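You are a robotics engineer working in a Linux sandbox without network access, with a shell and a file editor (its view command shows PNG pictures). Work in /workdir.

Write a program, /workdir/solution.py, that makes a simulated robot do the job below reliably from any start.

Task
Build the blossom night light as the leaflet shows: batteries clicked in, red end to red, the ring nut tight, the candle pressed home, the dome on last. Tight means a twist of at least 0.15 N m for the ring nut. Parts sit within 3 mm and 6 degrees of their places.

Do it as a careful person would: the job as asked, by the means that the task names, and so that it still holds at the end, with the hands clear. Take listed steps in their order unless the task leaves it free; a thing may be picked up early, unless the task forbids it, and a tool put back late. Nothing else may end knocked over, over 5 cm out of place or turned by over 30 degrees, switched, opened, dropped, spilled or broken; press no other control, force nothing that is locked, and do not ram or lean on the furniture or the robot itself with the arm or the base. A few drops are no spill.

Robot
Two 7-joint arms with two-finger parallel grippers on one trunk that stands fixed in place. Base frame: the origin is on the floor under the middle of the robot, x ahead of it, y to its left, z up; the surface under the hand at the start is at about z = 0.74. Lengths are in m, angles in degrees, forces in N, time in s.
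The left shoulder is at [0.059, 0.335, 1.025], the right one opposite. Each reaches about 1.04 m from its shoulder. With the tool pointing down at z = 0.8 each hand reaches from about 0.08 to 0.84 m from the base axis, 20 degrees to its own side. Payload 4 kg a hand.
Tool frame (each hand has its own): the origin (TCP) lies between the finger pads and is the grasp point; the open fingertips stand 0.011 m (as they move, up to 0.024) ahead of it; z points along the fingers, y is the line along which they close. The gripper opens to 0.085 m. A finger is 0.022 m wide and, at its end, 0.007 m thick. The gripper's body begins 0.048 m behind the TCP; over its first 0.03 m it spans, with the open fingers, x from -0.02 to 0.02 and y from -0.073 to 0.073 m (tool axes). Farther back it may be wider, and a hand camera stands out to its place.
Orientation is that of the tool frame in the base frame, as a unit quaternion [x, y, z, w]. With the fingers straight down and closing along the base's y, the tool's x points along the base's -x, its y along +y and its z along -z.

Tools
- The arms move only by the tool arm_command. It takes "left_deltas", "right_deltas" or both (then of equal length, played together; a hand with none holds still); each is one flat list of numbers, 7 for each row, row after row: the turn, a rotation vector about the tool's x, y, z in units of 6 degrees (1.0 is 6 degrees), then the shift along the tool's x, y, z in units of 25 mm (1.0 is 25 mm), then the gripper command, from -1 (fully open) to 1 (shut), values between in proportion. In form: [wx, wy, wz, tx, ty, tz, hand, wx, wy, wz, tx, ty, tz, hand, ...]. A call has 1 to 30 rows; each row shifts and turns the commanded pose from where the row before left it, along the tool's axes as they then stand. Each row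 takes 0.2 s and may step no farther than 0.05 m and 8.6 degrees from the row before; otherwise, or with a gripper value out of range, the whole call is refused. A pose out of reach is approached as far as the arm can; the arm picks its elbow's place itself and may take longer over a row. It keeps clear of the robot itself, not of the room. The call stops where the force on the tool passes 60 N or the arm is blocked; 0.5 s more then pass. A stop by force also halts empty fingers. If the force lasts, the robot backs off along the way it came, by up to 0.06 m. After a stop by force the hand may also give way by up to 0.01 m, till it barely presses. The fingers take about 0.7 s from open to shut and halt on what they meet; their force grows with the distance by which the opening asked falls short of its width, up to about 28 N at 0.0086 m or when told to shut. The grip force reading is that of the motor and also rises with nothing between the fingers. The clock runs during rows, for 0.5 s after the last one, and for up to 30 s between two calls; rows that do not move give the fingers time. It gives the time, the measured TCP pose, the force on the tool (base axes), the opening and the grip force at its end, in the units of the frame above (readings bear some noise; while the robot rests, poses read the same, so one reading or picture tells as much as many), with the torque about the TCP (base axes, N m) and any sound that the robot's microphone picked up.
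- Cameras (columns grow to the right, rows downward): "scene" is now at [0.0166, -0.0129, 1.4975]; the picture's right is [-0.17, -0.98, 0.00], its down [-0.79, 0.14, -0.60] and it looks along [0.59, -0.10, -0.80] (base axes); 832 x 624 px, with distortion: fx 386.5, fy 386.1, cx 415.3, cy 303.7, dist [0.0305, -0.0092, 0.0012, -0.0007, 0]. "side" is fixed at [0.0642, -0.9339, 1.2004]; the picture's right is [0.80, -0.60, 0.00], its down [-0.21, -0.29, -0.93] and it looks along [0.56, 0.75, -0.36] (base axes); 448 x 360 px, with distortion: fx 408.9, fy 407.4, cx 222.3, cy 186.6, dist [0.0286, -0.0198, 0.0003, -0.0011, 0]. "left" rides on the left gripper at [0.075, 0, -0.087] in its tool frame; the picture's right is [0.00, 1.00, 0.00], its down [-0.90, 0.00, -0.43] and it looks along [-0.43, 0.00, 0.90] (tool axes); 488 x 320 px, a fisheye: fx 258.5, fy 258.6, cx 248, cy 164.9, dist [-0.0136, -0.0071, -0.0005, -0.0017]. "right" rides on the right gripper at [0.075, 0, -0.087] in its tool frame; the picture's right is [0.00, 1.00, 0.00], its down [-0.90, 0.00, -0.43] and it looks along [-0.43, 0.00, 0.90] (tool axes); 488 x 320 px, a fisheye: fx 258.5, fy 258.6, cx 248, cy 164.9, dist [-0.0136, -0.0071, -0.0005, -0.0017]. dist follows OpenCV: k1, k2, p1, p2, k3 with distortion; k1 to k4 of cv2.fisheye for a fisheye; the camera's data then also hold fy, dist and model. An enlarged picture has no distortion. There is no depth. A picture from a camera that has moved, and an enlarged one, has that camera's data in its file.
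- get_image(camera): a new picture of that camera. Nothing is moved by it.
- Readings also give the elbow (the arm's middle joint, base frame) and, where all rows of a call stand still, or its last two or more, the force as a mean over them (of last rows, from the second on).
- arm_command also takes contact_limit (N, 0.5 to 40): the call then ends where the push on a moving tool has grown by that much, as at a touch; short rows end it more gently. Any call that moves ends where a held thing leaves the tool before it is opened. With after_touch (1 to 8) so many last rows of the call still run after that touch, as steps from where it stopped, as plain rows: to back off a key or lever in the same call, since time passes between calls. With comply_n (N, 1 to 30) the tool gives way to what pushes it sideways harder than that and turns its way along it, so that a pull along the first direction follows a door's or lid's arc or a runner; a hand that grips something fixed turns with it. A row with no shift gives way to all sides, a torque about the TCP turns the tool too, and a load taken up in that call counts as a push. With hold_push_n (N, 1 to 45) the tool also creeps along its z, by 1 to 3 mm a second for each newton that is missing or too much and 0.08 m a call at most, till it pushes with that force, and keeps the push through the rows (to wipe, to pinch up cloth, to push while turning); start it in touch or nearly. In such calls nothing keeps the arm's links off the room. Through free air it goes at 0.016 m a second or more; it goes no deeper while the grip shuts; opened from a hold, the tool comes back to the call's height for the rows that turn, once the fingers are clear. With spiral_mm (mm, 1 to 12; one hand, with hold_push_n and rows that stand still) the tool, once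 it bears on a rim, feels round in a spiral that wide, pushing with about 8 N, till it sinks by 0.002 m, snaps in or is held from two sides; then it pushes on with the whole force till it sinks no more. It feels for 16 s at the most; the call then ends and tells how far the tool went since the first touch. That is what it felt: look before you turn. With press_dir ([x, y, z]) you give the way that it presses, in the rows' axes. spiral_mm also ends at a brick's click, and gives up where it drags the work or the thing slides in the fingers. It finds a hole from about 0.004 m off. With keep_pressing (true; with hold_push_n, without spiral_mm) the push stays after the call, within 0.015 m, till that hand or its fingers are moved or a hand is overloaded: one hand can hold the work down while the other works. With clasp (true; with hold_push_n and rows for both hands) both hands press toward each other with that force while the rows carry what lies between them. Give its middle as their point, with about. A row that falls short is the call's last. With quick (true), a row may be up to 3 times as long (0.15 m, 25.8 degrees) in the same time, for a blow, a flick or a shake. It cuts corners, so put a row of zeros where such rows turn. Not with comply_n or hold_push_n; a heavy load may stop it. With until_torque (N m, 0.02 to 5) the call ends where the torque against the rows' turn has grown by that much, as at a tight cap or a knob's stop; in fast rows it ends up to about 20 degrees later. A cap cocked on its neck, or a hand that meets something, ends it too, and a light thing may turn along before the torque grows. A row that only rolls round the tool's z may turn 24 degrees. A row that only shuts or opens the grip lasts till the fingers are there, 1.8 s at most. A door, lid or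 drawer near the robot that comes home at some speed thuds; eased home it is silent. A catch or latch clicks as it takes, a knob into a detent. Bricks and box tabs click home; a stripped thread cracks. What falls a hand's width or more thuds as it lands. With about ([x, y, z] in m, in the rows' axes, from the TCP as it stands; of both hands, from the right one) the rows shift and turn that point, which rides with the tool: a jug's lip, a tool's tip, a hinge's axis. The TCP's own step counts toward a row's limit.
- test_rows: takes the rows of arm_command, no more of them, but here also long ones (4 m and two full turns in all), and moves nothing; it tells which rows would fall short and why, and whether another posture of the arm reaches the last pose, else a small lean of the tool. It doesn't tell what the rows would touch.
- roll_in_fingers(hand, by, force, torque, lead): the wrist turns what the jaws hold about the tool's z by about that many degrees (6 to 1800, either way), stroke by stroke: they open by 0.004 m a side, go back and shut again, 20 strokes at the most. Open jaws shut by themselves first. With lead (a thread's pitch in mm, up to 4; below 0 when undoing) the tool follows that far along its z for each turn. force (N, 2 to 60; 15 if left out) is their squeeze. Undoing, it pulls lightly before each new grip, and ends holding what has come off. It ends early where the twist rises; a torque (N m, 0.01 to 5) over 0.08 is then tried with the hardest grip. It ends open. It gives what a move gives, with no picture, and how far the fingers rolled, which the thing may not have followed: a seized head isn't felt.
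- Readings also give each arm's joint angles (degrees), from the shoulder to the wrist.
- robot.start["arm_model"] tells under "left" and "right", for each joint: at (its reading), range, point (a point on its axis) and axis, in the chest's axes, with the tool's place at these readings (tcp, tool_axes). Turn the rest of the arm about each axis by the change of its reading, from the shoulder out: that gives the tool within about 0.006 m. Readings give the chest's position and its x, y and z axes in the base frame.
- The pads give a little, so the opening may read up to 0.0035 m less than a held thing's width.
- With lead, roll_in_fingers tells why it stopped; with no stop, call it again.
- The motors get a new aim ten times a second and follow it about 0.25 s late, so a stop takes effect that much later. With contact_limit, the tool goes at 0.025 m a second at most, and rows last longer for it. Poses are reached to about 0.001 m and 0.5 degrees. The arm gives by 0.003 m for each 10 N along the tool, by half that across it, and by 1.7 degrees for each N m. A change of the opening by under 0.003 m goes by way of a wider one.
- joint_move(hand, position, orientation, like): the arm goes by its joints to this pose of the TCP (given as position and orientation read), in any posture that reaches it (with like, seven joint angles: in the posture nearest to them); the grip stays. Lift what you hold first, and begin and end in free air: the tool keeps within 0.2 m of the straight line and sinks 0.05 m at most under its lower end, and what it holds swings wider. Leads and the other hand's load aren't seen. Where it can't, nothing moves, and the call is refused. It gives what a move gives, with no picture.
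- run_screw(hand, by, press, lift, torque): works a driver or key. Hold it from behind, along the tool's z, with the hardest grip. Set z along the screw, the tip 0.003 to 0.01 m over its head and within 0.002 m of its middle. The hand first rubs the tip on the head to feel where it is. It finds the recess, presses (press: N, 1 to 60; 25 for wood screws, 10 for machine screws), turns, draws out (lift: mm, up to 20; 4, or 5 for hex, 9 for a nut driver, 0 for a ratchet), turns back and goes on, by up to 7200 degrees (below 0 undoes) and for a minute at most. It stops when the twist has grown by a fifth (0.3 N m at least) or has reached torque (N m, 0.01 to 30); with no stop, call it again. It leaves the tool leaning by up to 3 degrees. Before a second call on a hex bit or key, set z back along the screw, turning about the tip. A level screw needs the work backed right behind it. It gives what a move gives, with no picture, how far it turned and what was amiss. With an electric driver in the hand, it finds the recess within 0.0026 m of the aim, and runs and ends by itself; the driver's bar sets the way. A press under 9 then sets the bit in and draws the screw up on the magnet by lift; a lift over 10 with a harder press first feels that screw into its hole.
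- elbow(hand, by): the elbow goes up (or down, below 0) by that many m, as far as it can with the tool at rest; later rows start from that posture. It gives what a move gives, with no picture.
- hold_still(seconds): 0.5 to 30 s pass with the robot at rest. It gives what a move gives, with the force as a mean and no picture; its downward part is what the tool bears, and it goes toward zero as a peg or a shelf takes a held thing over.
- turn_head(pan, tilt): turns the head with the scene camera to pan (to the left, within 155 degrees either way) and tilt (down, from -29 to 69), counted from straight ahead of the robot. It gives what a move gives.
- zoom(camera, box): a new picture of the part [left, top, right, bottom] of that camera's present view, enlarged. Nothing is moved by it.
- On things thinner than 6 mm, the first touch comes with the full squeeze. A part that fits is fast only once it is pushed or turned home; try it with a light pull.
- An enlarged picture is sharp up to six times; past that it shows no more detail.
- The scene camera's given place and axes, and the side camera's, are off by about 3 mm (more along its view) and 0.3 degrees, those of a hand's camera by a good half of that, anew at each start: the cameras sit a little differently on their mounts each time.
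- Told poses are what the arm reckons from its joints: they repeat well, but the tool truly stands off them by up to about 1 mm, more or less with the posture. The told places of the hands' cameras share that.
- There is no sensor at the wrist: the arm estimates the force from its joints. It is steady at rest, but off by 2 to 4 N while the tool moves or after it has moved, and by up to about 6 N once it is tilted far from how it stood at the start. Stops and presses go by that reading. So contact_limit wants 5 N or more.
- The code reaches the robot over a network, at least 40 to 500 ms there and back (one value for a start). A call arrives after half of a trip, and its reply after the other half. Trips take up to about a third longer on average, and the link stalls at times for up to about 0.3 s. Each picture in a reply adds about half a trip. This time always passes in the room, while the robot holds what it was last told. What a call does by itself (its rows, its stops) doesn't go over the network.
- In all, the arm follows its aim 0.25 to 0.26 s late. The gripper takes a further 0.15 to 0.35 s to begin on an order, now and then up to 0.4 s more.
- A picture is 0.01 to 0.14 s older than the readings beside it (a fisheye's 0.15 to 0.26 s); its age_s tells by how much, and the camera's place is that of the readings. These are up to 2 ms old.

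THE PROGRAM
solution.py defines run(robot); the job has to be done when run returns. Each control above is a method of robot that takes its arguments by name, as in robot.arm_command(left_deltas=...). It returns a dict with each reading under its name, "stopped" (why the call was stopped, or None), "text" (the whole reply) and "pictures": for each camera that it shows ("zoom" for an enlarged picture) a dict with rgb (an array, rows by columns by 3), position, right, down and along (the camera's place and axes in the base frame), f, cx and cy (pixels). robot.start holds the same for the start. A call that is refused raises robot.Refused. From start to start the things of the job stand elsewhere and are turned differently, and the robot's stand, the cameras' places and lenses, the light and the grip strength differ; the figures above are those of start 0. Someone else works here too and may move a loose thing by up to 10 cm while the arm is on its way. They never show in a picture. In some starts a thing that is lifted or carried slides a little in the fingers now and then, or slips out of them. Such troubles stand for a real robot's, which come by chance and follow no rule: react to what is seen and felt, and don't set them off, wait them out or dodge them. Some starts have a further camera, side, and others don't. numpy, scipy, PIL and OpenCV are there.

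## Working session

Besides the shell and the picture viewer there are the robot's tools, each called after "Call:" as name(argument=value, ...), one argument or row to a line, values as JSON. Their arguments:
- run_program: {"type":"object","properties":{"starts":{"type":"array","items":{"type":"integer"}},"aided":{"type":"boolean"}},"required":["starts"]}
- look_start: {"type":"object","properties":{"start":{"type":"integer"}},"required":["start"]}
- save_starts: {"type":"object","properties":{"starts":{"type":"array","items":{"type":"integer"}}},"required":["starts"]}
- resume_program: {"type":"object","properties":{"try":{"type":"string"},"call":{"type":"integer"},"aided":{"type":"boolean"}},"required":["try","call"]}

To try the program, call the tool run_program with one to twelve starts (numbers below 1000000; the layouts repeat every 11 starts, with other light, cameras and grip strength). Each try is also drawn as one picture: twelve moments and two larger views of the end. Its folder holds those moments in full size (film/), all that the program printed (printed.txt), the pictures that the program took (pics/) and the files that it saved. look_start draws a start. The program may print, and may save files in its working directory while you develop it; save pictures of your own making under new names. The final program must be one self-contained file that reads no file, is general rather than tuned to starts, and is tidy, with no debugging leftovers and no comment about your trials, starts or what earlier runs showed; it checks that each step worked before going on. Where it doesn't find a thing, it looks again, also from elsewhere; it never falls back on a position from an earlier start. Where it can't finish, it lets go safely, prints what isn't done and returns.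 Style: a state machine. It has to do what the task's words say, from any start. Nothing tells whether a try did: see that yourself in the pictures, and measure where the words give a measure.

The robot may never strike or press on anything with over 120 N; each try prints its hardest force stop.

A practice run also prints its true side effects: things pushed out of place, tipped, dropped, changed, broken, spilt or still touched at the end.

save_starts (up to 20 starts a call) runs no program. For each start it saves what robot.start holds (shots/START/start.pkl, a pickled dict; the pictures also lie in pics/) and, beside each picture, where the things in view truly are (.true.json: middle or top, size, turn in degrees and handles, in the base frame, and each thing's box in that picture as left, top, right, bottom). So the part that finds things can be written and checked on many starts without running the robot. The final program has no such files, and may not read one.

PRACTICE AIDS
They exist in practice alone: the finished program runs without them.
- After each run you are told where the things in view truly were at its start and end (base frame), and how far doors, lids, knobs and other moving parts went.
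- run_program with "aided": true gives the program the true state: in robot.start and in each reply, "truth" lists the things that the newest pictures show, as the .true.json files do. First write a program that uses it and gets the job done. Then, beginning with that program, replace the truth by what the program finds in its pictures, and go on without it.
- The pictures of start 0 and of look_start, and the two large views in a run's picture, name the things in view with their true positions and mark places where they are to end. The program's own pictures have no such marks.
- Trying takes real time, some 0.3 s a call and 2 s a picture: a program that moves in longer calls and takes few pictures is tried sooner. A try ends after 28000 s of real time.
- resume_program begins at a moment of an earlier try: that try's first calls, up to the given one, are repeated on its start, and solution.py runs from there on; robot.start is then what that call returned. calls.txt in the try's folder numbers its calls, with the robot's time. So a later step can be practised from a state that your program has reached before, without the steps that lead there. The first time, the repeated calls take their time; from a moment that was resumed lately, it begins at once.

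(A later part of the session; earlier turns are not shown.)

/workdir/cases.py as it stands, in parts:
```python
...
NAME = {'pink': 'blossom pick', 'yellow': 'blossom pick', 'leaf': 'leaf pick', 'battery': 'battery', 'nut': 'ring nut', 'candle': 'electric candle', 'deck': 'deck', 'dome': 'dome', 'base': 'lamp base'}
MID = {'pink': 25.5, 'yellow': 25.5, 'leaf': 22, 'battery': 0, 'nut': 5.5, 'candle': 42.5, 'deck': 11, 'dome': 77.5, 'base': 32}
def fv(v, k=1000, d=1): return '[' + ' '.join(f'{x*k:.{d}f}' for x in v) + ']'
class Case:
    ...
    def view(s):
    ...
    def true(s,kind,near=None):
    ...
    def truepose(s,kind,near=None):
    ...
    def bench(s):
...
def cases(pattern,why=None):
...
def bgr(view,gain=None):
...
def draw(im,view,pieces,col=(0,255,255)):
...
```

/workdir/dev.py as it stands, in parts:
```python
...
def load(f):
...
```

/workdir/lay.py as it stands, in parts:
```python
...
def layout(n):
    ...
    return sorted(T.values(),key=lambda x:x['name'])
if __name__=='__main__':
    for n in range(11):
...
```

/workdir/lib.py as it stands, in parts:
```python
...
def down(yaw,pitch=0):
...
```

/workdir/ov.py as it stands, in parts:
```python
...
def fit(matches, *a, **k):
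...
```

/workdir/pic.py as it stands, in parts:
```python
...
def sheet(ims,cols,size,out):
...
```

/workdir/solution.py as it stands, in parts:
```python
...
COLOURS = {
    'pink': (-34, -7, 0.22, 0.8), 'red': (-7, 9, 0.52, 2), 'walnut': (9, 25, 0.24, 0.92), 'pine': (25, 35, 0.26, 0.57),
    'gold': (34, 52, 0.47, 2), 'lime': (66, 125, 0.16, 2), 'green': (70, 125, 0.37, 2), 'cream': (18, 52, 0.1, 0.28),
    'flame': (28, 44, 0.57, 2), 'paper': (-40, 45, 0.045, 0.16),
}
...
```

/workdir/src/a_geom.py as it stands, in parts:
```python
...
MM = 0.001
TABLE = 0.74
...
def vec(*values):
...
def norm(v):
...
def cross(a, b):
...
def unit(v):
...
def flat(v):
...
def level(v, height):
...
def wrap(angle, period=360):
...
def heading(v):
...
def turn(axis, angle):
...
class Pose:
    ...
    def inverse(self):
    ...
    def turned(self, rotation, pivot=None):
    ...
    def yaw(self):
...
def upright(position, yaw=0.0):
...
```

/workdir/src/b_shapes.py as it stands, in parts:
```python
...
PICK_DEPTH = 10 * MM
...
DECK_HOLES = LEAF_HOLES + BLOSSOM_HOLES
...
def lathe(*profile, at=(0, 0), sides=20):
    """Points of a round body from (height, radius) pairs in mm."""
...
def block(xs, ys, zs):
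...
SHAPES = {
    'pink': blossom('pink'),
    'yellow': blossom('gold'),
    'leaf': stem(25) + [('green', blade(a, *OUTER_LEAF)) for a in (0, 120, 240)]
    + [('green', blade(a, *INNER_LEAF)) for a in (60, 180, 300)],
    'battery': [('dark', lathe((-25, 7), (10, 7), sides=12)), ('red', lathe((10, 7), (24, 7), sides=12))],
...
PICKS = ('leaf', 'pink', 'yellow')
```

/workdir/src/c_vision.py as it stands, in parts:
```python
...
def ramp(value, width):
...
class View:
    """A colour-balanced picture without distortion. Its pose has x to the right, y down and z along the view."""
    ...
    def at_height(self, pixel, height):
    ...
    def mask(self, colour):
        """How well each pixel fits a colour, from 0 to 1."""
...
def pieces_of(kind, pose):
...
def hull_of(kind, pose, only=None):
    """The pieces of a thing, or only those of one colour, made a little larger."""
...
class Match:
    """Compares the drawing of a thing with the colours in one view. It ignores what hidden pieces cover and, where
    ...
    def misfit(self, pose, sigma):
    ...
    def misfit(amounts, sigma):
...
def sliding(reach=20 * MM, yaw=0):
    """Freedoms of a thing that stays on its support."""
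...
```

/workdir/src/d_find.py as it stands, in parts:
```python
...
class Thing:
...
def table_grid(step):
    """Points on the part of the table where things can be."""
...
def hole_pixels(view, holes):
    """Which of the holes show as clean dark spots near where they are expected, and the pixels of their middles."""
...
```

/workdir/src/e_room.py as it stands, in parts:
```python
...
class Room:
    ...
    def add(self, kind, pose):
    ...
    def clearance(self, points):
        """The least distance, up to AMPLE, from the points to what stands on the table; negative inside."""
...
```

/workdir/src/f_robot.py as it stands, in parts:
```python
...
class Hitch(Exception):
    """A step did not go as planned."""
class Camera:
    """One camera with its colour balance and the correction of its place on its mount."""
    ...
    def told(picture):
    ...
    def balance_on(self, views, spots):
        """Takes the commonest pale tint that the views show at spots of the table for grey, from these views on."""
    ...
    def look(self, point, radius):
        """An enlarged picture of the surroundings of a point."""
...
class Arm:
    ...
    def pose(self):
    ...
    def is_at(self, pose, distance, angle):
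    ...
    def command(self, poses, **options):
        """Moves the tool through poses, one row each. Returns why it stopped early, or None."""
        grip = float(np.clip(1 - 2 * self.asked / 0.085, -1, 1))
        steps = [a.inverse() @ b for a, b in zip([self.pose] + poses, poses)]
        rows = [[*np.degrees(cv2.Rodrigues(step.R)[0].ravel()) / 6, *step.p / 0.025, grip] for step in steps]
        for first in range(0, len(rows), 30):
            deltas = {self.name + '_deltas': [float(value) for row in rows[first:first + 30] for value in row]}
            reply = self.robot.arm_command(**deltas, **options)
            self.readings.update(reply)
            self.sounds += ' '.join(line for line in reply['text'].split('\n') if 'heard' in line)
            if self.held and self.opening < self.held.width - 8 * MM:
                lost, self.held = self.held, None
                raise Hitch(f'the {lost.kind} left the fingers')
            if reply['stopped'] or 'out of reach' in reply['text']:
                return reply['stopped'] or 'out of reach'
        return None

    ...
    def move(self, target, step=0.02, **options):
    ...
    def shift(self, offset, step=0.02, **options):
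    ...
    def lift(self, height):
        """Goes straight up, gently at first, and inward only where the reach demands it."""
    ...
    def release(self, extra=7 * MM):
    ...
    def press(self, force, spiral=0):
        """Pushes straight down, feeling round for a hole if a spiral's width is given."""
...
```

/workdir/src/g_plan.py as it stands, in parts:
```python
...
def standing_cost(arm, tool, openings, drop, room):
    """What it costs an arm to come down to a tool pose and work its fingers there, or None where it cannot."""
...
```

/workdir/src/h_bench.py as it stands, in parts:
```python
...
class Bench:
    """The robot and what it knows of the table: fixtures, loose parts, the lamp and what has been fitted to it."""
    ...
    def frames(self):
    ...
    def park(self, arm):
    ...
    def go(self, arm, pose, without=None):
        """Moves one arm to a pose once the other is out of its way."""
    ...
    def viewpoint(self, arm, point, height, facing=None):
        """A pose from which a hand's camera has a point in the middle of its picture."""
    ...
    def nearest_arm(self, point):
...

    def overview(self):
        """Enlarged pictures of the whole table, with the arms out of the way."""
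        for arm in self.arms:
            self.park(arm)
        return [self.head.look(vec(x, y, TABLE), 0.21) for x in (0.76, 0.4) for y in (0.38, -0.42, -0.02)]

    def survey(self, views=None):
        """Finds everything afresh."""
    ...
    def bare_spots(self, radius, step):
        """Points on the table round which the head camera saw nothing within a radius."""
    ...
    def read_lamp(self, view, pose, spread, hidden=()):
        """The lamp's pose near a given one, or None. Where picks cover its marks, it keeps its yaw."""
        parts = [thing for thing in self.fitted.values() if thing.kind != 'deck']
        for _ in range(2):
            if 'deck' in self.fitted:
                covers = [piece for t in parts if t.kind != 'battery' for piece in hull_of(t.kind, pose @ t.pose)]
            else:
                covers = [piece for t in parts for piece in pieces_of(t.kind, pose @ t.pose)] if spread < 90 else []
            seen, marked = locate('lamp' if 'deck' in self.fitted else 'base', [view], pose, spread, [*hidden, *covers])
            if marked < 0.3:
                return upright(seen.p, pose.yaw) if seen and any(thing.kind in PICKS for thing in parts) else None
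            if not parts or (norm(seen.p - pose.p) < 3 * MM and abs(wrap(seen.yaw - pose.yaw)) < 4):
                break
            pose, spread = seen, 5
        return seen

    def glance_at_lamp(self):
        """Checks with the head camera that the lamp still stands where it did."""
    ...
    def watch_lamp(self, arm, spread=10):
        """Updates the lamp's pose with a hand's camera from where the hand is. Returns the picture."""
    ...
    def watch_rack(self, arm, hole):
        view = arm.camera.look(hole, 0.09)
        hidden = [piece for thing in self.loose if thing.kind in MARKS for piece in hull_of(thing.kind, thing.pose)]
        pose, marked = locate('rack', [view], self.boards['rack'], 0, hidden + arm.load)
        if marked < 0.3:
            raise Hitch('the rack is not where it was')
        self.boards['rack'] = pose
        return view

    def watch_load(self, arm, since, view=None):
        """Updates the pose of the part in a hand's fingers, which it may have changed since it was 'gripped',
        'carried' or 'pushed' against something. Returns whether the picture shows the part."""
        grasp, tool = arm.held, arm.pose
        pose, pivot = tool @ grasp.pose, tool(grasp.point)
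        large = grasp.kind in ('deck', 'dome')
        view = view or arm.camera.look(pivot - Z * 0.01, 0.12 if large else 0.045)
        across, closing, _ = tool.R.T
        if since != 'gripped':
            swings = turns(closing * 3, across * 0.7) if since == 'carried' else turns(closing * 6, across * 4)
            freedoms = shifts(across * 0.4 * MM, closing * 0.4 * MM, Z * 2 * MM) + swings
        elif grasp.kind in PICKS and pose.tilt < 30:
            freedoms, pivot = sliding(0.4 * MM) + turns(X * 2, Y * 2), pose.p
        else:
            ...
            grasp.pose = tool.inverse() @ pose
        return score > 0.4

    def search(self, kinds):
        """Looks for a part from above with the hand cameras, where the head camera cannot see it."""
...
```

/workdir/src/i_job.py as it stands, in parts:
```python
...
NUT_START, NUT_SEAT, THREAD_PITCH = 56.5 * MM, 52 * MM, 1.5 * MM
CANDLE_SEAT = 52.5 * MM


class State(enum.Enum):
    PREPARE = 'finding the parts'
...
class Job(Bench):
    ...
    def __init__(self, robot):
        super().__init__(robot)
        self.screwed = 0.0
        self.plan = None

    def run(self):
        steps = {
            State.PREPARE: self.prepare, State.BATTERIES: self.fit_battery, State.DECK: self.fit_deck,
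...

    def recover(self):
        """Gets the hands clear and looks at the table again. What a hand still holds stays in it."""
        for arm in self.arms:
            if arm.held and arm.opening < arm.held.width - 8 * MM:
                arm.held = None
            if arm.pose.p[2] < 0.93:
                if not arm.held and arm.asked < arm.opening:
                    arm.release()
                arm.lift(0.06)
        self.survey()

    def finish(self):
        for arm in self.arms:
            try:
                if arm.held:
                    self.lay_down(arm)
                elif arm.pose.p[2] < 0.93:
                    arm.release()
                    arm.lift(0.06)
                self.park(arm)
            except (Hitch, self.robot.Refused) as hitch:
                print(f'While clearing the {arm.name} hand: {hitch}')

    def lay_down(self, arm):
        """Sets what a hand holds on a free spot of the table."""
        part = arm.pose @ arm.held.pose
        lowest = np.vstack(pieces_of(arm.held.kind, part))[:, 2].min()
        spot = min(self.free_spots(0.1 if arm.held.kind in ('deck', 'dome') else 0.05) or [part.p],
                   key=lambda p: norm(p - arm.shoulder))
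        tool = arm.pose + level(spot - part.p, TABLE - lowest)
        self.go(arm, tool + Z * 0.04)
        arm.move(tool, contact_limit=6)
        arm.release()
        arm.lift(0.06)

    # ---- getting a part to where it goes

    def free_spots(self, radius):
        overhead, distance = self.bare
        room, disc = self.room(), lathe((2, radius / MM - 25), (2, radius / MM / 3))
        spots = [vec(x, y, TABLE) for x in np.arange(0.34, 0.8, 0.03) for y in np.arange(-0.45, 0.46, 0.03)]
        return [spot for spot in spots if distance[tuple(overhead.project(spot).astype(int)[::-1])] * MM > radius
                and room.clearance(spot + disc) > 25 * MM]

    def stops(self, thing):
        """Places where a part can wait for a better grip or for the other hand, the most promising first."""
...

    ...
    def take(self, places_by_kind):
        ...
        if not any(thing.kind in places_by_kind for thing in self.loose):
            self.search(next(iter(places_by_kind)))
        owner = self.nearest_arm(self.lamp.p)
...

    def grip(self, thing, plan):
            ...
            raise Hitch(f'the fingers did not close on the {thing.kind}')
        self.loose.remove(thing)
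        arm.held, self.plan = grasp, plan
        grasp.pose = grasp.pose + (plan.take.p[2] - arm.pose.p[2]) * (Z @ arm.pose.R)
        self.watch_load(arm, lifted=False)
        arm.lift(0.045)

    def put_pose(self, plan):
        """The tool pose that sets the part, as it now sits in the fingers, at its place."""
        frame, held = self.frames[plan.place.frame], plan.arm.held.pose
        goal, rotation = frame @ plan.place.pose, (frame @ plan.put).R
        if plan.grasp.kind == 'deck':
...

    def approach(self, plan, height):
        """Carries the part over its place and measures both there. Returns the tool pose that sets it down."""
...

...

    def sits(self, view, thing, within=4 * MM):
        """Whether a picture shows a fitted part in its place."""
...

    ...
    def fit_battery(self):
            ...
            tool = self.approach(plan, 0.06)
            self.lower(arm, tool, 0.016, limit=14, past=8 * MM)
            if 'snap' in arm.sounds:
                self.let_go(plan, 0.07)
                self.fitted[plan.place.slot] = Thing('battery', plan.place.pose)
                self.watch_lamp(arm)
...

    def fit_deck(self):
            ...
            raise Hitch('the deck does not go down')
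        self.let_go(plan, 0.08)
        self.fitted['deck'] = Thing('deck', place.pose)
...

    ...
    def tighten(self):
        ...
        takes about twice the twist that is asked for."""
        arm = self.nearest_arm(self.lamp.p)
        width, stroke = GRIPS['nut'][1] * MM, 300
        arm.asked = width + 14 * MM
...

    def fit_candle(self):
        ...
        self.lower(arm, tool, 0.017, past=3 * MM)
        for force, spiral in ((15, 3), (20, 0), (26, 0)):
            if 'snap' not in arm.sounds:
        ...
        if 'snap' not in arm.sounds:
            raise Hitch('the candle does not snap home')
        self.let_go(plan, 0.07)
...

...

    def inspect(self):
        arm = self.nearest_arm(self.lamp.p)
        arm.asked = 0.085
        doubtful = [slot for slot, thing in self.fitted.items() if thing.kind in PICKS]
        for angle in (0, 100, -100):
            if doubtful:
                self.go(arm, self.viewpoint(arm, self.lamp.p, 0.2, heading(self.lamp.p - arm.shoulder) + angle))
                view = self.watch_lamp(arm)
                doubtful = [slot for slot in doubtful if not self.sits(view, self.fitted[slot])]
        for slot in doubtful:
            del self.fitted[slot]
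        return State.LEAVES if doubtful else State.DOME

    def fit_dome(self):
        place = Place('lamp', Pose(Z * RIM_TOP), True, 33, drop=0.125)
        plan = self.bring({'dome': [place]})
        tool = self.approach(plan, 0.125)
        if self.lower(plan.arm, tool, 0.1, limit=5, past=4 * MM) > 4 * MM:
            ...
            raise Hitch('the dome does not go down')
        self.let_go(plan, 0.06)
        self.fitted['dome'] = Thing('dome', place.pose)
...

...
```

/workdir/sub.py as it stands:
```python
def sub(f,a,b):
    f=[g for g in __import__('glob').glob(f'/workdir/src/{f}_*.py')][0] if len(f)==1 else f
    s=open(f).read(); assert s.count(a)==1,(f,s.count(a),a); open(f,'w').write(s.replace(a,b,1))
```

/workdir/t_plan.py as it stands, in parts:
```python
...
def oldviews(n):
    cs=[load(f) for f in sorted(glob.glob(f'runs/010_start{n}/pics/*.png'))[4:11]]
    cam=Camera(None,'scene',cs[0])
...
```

View /workdir/v/a.png

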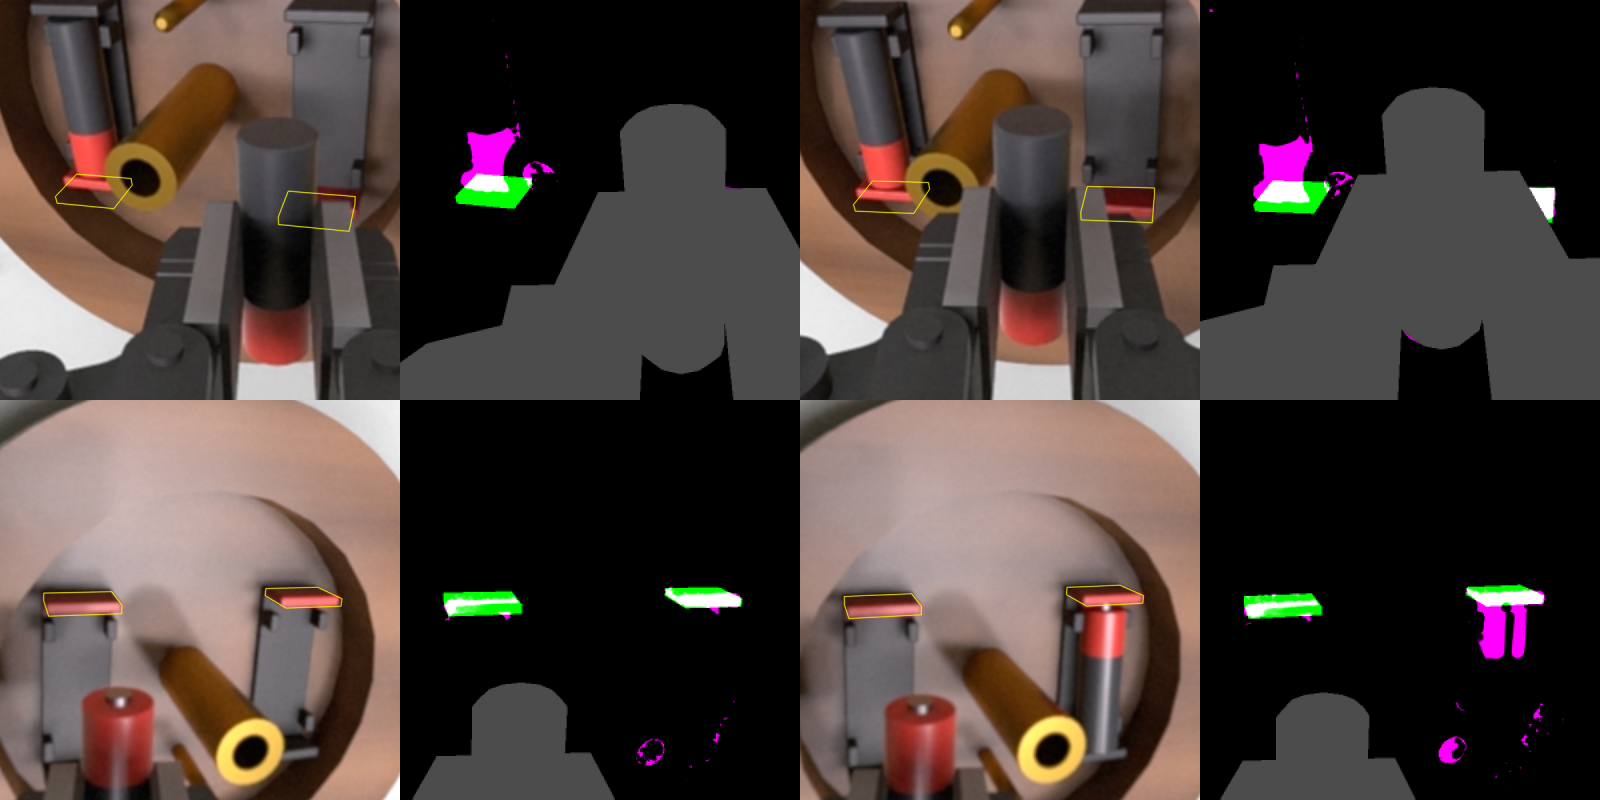

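```bash
cd /workdir && cat > t_x.py <<'EOF'
from cases import *
COLOURS['slate']=(-90,270,-1,0.1)
cs=[c for c in cases('015*') if 'watch_lamp' in c.why and 'deck' not in c.fitted and (c.run,c.call)!=('015_start1',65)]
data=[]
for c in cs:
    v=c.view; t=c.truepose('base',c.lamp.p); load=hull_of(c.held[0],c.tool@Pose(*c.held[1])) if c.held else []
    t=fit([Match('base',v,t,30*MM,160,load)],t,sliding())[0]
    hid=load+pieces_of('post',t)+[p for k,(kind,P) in c.fitted.items() for p in pieces_of(kind,t@Pose(*P))]
    data.append((v,t,hid))
SHAPES['x']=[('red',block((-46,46),(-30,30),(14,29)))]
ms=[Match('x',v,t,5*MM,200,hid) for v,t,hid in data]
def setshape(m,pieces):
    m.pieces=pieces; m.points=np.vstack([p for _,p in pieces]); m.ends=np.cumsum([0]+[len(p) for _,p in pieces]); m.middles=np.array([p.mean(0) for _,p in pieces])
def shape(q): return [('red',block((x-q[0],x+q[0]),(q[1],q[2]),(q[3],q[4]))) for x in (-q[5],q[5])]
def cost(q):
    r=[]
    for m,(v,t,h) in zip(ms,data): setshape(m,shape(q)); r.append(m.misfit(t,1))
    return float(np.sum(np.concatenate(r)**2))
q=np.array([10,27,29.5,14,29,36.]); print(cost(q))
r=optimize.minimize(cost,q,method='Nelder-Mead',options=dict(initial_simplex=np.vstack([q,q-np.diag([1,1,1,-4,4,1])]),maxfev=250)); print(r.x,r.fun)
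ims=[]
for m,(v,t,h) in list(zip(ms,data))[::2][:8]:
    im=bgr(m.view); draw(im,m.view,[t(p) for _,p in shape(r.x)]+[t(block((x-10,x+10),(-27,27),(16,))) for x in (-36,36)]); ims.append(im)
    m.view.mask('seen'); ims.append(cv2.cvtColor((np.clip(m.view.masks['saturation']*3,0,1)*255).astype(np.uint8),cv2.COLOR_GRAY2BGR))
sheet(ims,4,330,'v/a.png')
EOF
OMP_NUM_THREADS=1 python3 t_x.py
```

```text
4001.939453125
[10.08 25.73 28.06 16.08 26.32 36.43] 1782.296875
```

View /workdir/v/a.png

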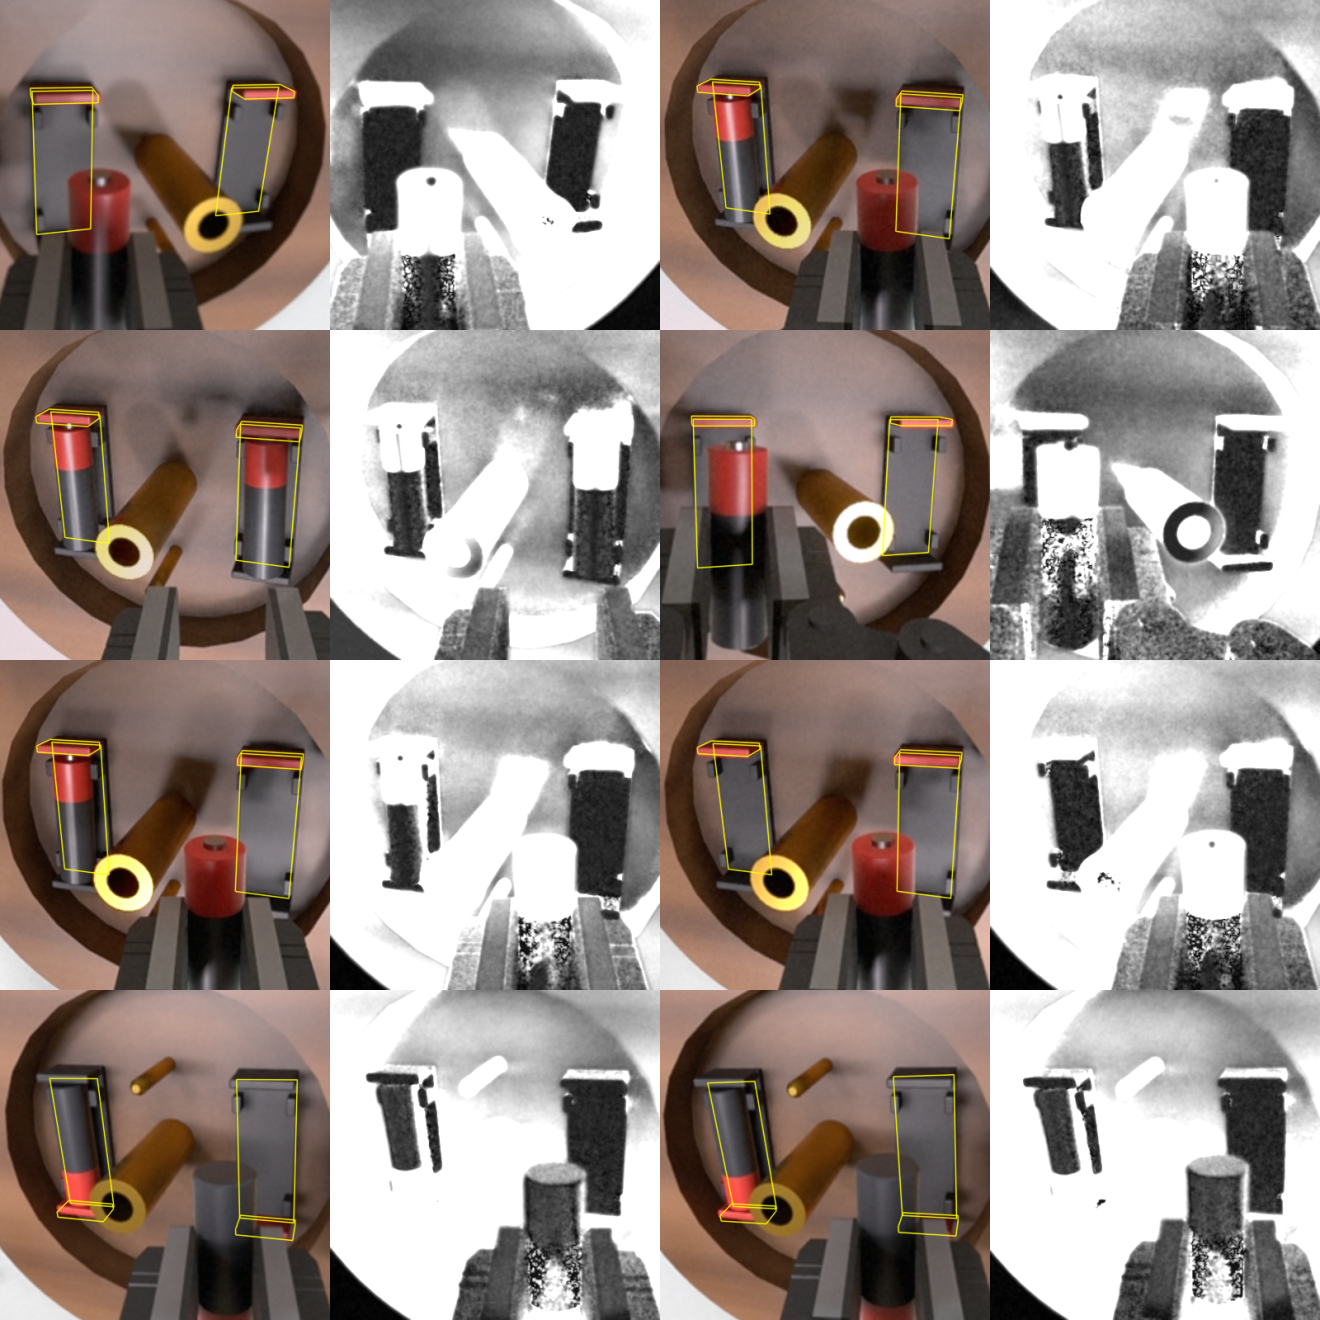

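```bash
cd /workdir && python3 - <<'EOF'
from sub import sub
sub('b',"""    'base marks': [('red', block((x - 10, x + 10), (27, 29.5), (14, 29))) for x in (-36, 36)],
""","""    'base marks': [('red', block((x - 10, x + 10), (25.7, 28.1), (16, 26.3))) for x in (-36, 36)]
    + [('slate', block((x - 10, x + 10), (-26, 25), (14,))) for x in (-36, 36)],
""")
sub('c',"""        if colour == 'dark':""","""        if colour == 'slate':
            return ramp(0.085 - saturation, 0.04)
        if colour == 'dark':""")
sub('h',"""                covers = [piece for t in parts for piece in pieces_of(t.kind, pose @ t.pose)] if spread < 90 else []
""","""                covers = [piece for t in parts if spread < 90 for piece in pieces_of(t.kind, pose @ t.pose)]
                covers.append(pieces_of('post', pose)[0])
""")
EOF
OMP_NUM_THREADS=1 python3 t_lamp.py '015*' | grep -v hole
cat > t_sur2.py <<'EOF'
"""survey on recorded overview sets (runs with cases.pkl and the 010 set)"""
from cases import *
from lay import layout
from dev import load
class Fake:
    class Refused(Exception): pass
def old(n):
    cs=[load(f) for f in sorted(glob.glob(f'runs/010_start{n}/pics/*.png'))[4:11]]
    cam=Camera(None,'scene',cs[0])
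    vs=[View(np.maximum(c['rgb'],1).astype(np.float32)/255,Camera.told(c),c['f'],[c['cx'],c['cy']]) for c in cs[1:]]
    cam.balance_on(vs,table_grid(.015)); return vs,cam.balance
def report(tag,b,truth,dt):
    out=[]; used=set()
    for t in b.loose+[Thing('base',b.lamp)]:
        c=t.pose(Z*MID[t.kind]*MM); ts=[x for x in truth if x['name']==NAME[t.kind]]
        if not ts: out.append('GHOST '+t.kind+fv(c)); continue
        x=min(ts,key=lambda x:norm(np.array(x['centre'])-c)); e=norm(np.array(x['centre'])-c)*1000; used.add(tuple(x['centre']))
        bad=e>14 or (t.kind in PICKS+('candle',) and (x['tilt']>30)!=t.lying)
        if t.kind in('base','deck'): out.append('%s e%.0f y%.1f'%(t.kind,e,wrap(t.pose.yaw-x['yaw'])))
        elif bad or t.score<.6: out.append('%s%s%s e%.0f s%.2f'%('BAD ' if bad else '',t.kind,'~'*t.lying,e,t.score))
    miss=[x['name']+fv(x['centre'],1000,0) for x in truth if x['name'] in NAME.values() and tuple(x['centre']) not in used and not any(norm(flat(np.array(x['centre'])-t.middle))<.02 for t in b.built)]
    print(tag,'%.0fs'%dt,len(b.loose),list(b.boards),' | '.join(out),'MISSING' if miss else '',*miss)
if __name__=='__main__':
  if sys.argv[1]=='old':
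    for n in (0,2,3,4,5,7,8,9,10):
        b=Bench.__new__(Job); b.lamp=None; b.fitted={}; b.loose=[]; b.boards={}; vs,bal=old(n); t0=time.time(); b.survey(vs); report(f'{n} {fv(bal,1,2)}',b,layout(n),time.time()-t0)
  else:
    cs=[c for c in cases(sys.argv[1]) if 'overview' in c.why or '_ovw' in c.why]
    for i in range(0,len(cs)-5,6):
        g=cs[i:i+6]; b=g[0].bench()
        if not b.lamp: continue
        truth={(x['name'],*np.round(x['centre'],2)):x for c in g for x in c.truth}; t0=time.time(); b.survey([c.view for c in g]); report(g[0].tag+' fitted %d'%len(b.fitted),b,list(truth.values()),time.time()-t0)
EOF
OMP_NUM_THREADS=1 python3 t_sur2.py old & OMP_NUM_THREADS=1 python3 t_sur2.py '015*' > /tmp/o2; wait; cat /tmp/o2
```

```text
15s1#41 battery 0 [0.83] [0.4 0.2] -0.1 
15s1#46 None 1 [0.71] [0.4 1.6] 0.9 
15s1#60 battery 1 [0.83] [-1.2 1.1] 0.6 
15s1#65 battery 1 [0.01] None 
15s1#76 battery 1 [0.83] [-1.8 0.7] 0.8 
15s1#81 None 2 [0.69] [-1.9 0.4] 0.6 
15s3#44 battery 0 [0.78] [-0.1 0.2] -0.1 
15s3#57 battery 0 [0.76] [0.3 0.3] -0.0 
15s3#62 None 1 [0.73] [-0.4 0.7] 0.4 
15s3#90 battery 1 [0.71, 0.82] [0.7 0.9] -0.0 
15s3#95 None 2 [0.64] [0.1 0.4] -0.7 
15s3#331 None 12 [0.24] [-0.0 0.4] 2.3 
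15s6#42 battery 0 [0.87] [0.3 0.9] 0.4 
15s6#47 None 1 [0.79] [-0.5 0.6] 0.7 
15s6#60 battery 1 [0.81] [-2.0 2.0] -0.8 
15s6#65 battery 1 [0.83, 0.85] [-0.4 0.7] -1.3 
15s6#79 battery 1 [0.87] [-0.2 1.5] -1.3 
15s6#84 battery 1 [0.82, 0.85] [-0.6 1.5] -1.3 
15s8#43 battery 0 [0.85] [0.6 1.0] -0.1 
15s8#48 None 1 [0.79] [0.3 0.7] 0.6 
15s8#60 battery 1 [0.78] [0.4 -0.2] -0.0 
15s8#65 None 2 [0.55] [-0.6 1.0] 0.7 
0 [0.89 1.00 0.99] 5s 14 ['rack', 'rest', 'leaflet'] deck e9 y-0.1 | base e10 y0.1 
2 [0.98 1.00 0.93] 5s 14 ['rack', 'rest', 'leaflet'] deck e5 y0.7 | base e5 y0.4 MISSING blossom pick[597 236 766] dome[719 -509 817] leaf pick[814 155 762] leaf pick[736 240 762]
3 [0.95 1.00 0.95] 5s 14 ['rack', 'rest', 'leaflet'] deck e8 y-0.2 | base e9 y0.4 MISSING battery[783 -5 747] battery[625 243 747] blossom pick[436 -215 766] blossom pick[403 129 766] blossom pick[717 -344 766] lamp base[644 -201 772] leaf pick[830 60 762] leaf pick[424 -100 762]
4 [0.90 1.00 0.99] 6s 14 ['rack', 'rest', 'leaflet'] deck e8 y-0.2 | base e6 y-0.2 
5 [0.92 1.00 0.97] 5s 14 ['rack', 'rest', 'leaflet'] deck e1 y0.1 | base e0 y-0.1 
7 [0.90 1.00 0.97] 5s 14 ['rack', 'rest', 'leaflet'] deck e6 y-0.1 | base e6 y0.2 
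8 [0.93 1.00 0.95] 5s 14 ['rack', 'rest', 'leaflet'] deck e10 y-0.1 | base e10 y0.1 
9 [0.93 1.00 0.99] 5s 14 ['rack', 'rest', 'leaflet'] deck e2 y-0.2 | base e3 y0.5 
10 [0.92 1.00 0.99] 5s 14 ['rack', 'rest', 'leaflet'] deck e5 y-0.2 | base e8 y-0.3 
15s1#25 fitted 0 6s 14 ['rack', 'rest', 'leaflet'] deck e2 y0.1 | leaf e11 s0.59 | base e0 y-0.9 
15s1#68 fitted 1 6s 12 ['rack', 'rest', 'leaflet'] deck e1 y0.1 | leaf e13 s0.55 | base e1 y0.0 MISSING battery[271 -599 1029]
15s1#193 fitted 6 5s 7 ['rack', 'rest', 'leaflet'] base e1 y0.5 MISSING leaf pick[269 604 1023]
15s1#213 fitted 6 5s 8 ['rack', 'rest', 'leaflet'] BAD leaf~ e14 s0.77 | base e0 y-179.4 
15s3#26 fitted 0 5s 14 ['rack', 'rest', 'leaflet'] deck e8 y-0.2 | base e9 y0.5 
15s3#49 fitted 0 5s 13 ['rack', 'rest', 'leaflet'] deck e0 y-0.1 | base e1 y0.4 MISSING battery[271 600 1029]
15s3#335 fitted 12 3s 2 ['rack', 'rest', 'leaflet'] base e2 y2.3 
15s6#25 fitted 0 4s 14 ['rack', 'rest', 'leaflet'] deck e1 y-0.1 | base e2 y0.2 
15s6#70 fitted 1 5s 12 ['rack', 'rest', 'leaflet'] deck e2 y-0.0 | base e2 y-0.1 MISSING battery[270 600 1030]
15s8#26 fitted 0 5s 14 ['rack', 'rest', 'leaflet'] deck e10 y-0.0 | base e10 y0.1 
15s8#239 fitted 9 3s 5 ['rack', 'rest', 'leaflet'] BAD pink~ e18 s0.72 | base e2 y0.3 
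15s8#258 fitted 9 4s 5 ['rack', 'rest', 'leaflet'] BAD pink~ e18 s0.72 | base e2 y180.0 MISSING blossom pick[265 595 1011] blossom pick[266 595 1011]
```

```bash
cd /workdir && cat > e_edit3.py <<'EOF'
from sub import sub
sub('f',"""            if self.held and self.opening < self.held.width - 8 * MM:
""","""            if self.held and (self.opening < self.held.width - 8 * MM or 'left the tool' in reply['text']):
""")
sub('h',"""    def watch_load(self, arm, since, view=None):
        \"\"\"Updates the pose of the part in a hand's fingers, which it may have changed since it was 'gripped',
        'carried' or 'pushed' against something. Returns whether the picture shows the part.\"\"\"""","""    def watch_load(self, arm, since):
        \"\"\"Updates the pose of the part in a hand's fingers, which it may have changed since it was 'gripped',
        'carried' or 'pushed' against something. Returns the picture if that shows the part.\"\"\"""")
sub('h',"""        view = view or arm.camera.look(pivot - Z * 0.01, 0.12 if large else 0.045)
""","""        corners = np.vstack(arm.load)
        view = arm.camera.look((corners.min(0) + corners.max(0)) / 2 - Z * 0.01, 0.12 if large else 0.05)
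""")
sub('h',"""        return score > 0.4

    def search""","""        return view if score > 0.4 else None

    def search""")
sub('h',"""        self.boards['rack'] = pose
        return view
""","""        self.boards['rack'] = pose
""")
sub('h',"""        \"\"\"The lamp's pose near a given one, or None. Where picks cover its marks, it keeps its yaw.\"\"\"""","""        \"\"\"The lamp's pose near a given one, or None. With no spread, or with picks over its marks, it keeps its yaw.\"\"\"""")
sub('h',"""            if marked < 0.3:
                return upright(seen.p, pose.yaw) if seen and any(thing.kind in PICKS for thing in parts) else None
""","""            if seen and (spread == 0 or (marked < 0.35 and any(thing.kind in PICKS for thing in parts))):
                return upright(seen.p, pose.yaw)
            if marked < 0.3:
                return None
""")
s=open('src/i_job.py').read()
def between(a,b,new):
    global s
    i=s.index(a); j=s.index(b,i); s=s[:i]+new+s[j:]
s=s.replace("""CANDLE_SEAT = 52.5 * MM
""","""CANDLE_SEAT = 52.5 * MM
# Where a pick's tip is tried round the aim (mm): toward the hand's camera and sideways.
PROBES = ((0, 0), (2, 0), (-2, 0), (0, 2), (0, -2), (4, 0), (-4, 0))
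""")
s=s.replace("""        self.plan = None

    def run""","""        self.plan = None
        self.setbacks = 0

    def run""")
between("    def recover(self):","    # ---- getting a part",'''    def recover(self):
        """Gets the hands clear and looks at the table again. A part that keeps failing is laid down for a new grip."""
        for arm in self.arms:
            self.withdraw(arm)
        self.survey()
        self.setbacks += 1
        for arm in self.arms:
            if arm.held and self.setbacks > 1:
                self.lay_down(arm)
                self.survey()

    def finish(self):
        for arm in self.arms:
            try:
                self.withdraw(arm)
                if arm.held:
                    self.lay_down(arm)
                self.park(arm)
            except (Hitch, self.robot.Refused) as hitch:
                print(f'While clearing the {arm.name} hand: {hitch}')

    @staticmethod
    def withdraw(arm):
        if not arm.held and arm.asked < arm.opening - 2 * MM:
            arm.release()
        if arm.pose.p[2] < 0.93:
            arm.lift(0.06)

    def lay_down(self, arm):
        """Sets what a hand holds on a free spot of the table."""
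        part = arm.pose @ arm.held.pose
        lowest = np.vstack(pieces_of(arm.held.kind, part))[:, 2].min()
        spots = self.free_spots(0.1 if arm.held.kind in ('deck', 'dome') else 0.06) or self.free_spots(0.04)
        for spot in sorted(spots, key=lambda spot: norm(spot - vec(0.5, 0.15 * arm.side, TABLE))):
            facing = heading(spot - arm.shoulder) - heading(arm.pose.R[:, 0])
            tool = arm.pose.turned(turn(Z, facing), part.p) + level(spot - part.p, TABLE - lowest)
            if standing_cost(arm, tool, (arm.opening + 7 * MM,), 0.04, self.room()) is not None:
                self.go(arm, tool + Z * 0.04)
                self.lower(arm, tool, 0.015, past=3 * MM)
                self.let_go(arm)
                return
        raise Hitch(f'there is no room to lay the {arm.held.kind} down')

''')
between("    def free_spots(","    def stops(",'''    def free_spots(self, radius):
        room, disc = self.room(), lathe((2, radius / MM - 25), (2, radius / MM / 3))
        return [spot for spot in self.bare_spots(radius, 0.03) if room.clearance(spot + disc) > 25 * MM]

''')
s=s.replace("self.search(next(iter(places_by_kind)))","self.search(list(places_by_kind))")
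between("        self.loose.remove(thing)\n","    def put_pose(",'''        self.loose.remove(thing)
        arm.held, self.plan, self.setbacks = grasp, plan, 0
        if thing.kind in PICKS and not thing.lying:
            grasp.pose = arm.pose.inverse() @ thing.pose
        else:
            grasp.pose = grasp.pose + (plan.take.p[2] - arm.pose.p[2]) * (Z @ arm.pose.R)
        self.watch_load(arm, 'gripped')
        arm.lift(0.045)

''')
between("    def approach(","    def sits(",'''    def approach(self, plan, height, since='carried'):
        """Carries the part over its place and measures both there. Returns the tool pose that sets it down."""
        arm, place, large = plan.arm, plan.place, plan.grasp.kind in ('deck', 'dome')
        if large:
            self.glance_at_lamp()
        self.go(arm, self.put_pose(plan) + Z * height)
        if place.frame == 'lamp':
            self.watch_lamp(arm, 0 if large else 10)
        elif place.frame == 'rack':
            self.watch_rack(arm, self.boards['rack'](place.pose.p))
        view = self.watch_load(arm, since)
        tool = self.put_pose(plan)
        if view and plan.grasp.kind in PICKS and place.frame != 'room':
            hole = self.frames[place.frame](place.pose.p) + Z * PICK_DEPTH
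            for pixel in hole_pixels(view, [hole])[1]:
                offset = view.at_height(pixel, hole[2]) - hole
                tool += offset * (norm(offset) < 5 * MM)
        return tool

    @staticmethod
    def lower(arm, tool, clear, limit=6, past=0.0, step=0.004):
        """Comes down to a tool pose from a height over it, stopping at a touch. Returns the height that is left."""
        arm.sounds = ''
        if arm.move(tool + Z * clear, contact_limit=10) and not arm.is_at(tool + Z * clear, 2 * MM, 2):
            raise Hitch(f'the {arm.held.kind} met something on its way down')
        arm.move(tool + -Z * past, step, contact_limit=limit)
        return arm.pose.p[2] - tool.p[2]

    @staticmethod
    def press_home(arm, pushes):
        """Presses harder and harder until the part snaps in. Returns whether it did."""
        for force, spiral in pushes:
            if 'snap' not in arm.sounds:
                arm.press(force, spiral)
        return 'snap' in arm.sounds

    @staticmethod
    def let_go(arm, rise=0.05):
        part = arm.pose @ arm.held.pose
        arm.release()
        arm.lift(rise)
        return part

    def rest_at_stop(self, plan):
        if plan.place.frame == 'rack':
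            part = self.plant(plan)
        else:
            if self.lower(plan.arm, self.approach(plan, 0.03), 0.008, past=MM) > 6 * MM:
                raise Hitch('something is in the way on the table')
            part = self.let_go(plan.arm)
        self.loose.append(Thing(plan.grasp.kind, part))

    def probe(self, arm, tool):
        """Lowers a pick into its hole, trying round the aim where it meets the surface. Returns whether it is in."""
        forward = unit(flat(tool.R[:, 0]))
        for along, beside in PROBES:
            aim = tool + (forward * along + cross(Z, forward) * beside) * MM
            left = self.lower(arm, aim, PICK_DEPTH + 4 * MM, limit=5, past=2 * MM, step=1.5 * MM)
            if 2 * MM < left < 6.5 * MM:
                arm.move(aim + -Z * 2 * MM, 1.5 * MM, contact_limit=6)
            if arm.pose.p[2] - tool.p[2] < 3 * MM:
                return True
            arm.shift(Z * (tool.p[2] + PICK_DEPTH + 4 * MM - arm.pose.p[2]))
        return False

    def plant(self, plan):
        """Sticks a pick into its hole and lets go. Returns the pick's pose."""
        arm = plan.arm
        for since in ('carried', 'pushed', 'pushed'):
            if self.probe(arm, self.approach(plan, 0.04, since)) and self.watch_load(arm, 'pushed'):
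                part, goal = arm.pose @ arm.held.pose, self.frames[plan.place.frame] @ plan.place.pose
                if part.tilt < 12 and norm(part.p - goal.p) < 7 * MM:
                    self.let_go(arm)
                    return goal.turned(turn(Z, part.yaw - goal.yaw))
            arm.lift(0.025)
        raise Hitch(f'the {plan.grasp.kind} pick does not find its hole')

''')
between("            self.lower(arm, tool, 0.016, limit=14","                self.fitted[plan.place.slot] = Thing('battery'",'''            left = self.lower(arm, tool, 0.016, limit=14, past=8 * MM)
            if self.press_home(arm, ((16, 0), (24, 0), (32, 0)) if left < 6 * MM else ()):
                self.let_go(arm, 0.07)
''')
s=s.replace("self.let_go(plan, 0.08)","self.let_go(arm, 0.08)").replace("self.let_go(plan, 0.07)","self.let_go(arm, 0.07)").replace("self.let_go(plan, 0.06)","self.let_go(plan.arm, 0.06)")
between("        for force, spiral in ((15, 3)","            raise Hitch('the candle does not","""        if not self.press_home(arm, ((15, 3), (20, 0), (26, 0))):
""")
s=s.replace("        arm = self.nearest_arm(self.lamp.p)\n        width, stroke","        arm = self.plan.arm\n        width, stroke")
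between("    def inspect(self):","    def fit_dome",'''    def inspect(self):
        doubtful = [slot for slot, thing in self.fitted.items() if thing.kind in PICKS]
        if len(doubtful) < len(DECK_HOLES):
            return State.LEAVES
        arm = self.plan.arm
        arm.asked = 0.085
        for angle in (0, 100, -100):
            self.go(arm, self.viewpoint(arm, self.lamp.p, 0.2, heading(self.lamp.p - arm.shoulder) + angle))
            view = self.watch_lamp(arm)
            doubtful = [slot for slot in doubtful if not self.sits(view, self.fitted[slot])]
            if not doubtful:
                return State.DOME
        for slot in doubtful:
            del self.fitted[slot]
        raise Hitch('not every pick stands in its hole')

''')
open('src/i_job.py','w').write(s)
EOF
python3 e_edit3.py
cat > t_x.py <<'EOF'
from cases import *
ims=[]
for c in cases('015*'):
    if c.held and c.held[0]=='deck' and 'approach' in c.why and c.cam!='scene':
        b=c.bench(); v=c.view; t=c.truepose('base',c.lamp.p); load=hull_of('deck',c.tool@Pose(*c.held[1]))
        seen=b.read_lamp(v,b.lamp,0,load); d=c.truepose('deck'); class_=type('A',(),{})(); 
        print(c.tag,'prior',fv(b.lamp.p-t.p),'seen',seen and fv(seen.p-t.p),'deck est',fv((c.tool@Pose(*c.held[1])).p-d.p), 'tilt',c.true('deck')['tilt'])
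        im=bgr(v); draw(im,v,pieces_of('base',t)+load); ims.append(im)
sheet(ims,3,400,'v/a.png')
EOF
python3 t_x.py; grep -B8 -A3 'spir4' runs/015_start3/log.txt | grep -v ' pic ' | sed -e 's/  */ /g' | cut -c1-260
```

```text
15s1#93 prior [-3.2 1.2 0.0] seen [-0.7 0.3 0.0] deck est [-0.5 -0.9 0.2] tilt 0
15s3#107 prior [-1.2 0.5 0.0] seen [-0.4 0.4 0.0] deck est [0.1 -0.6 0.7] tilt 0
15s8#79 prior [-1.2 1.0 0.0] seen [1.3 2.2 0.0] deck est [-0.0 0.6 -0.1] tilt 0
```

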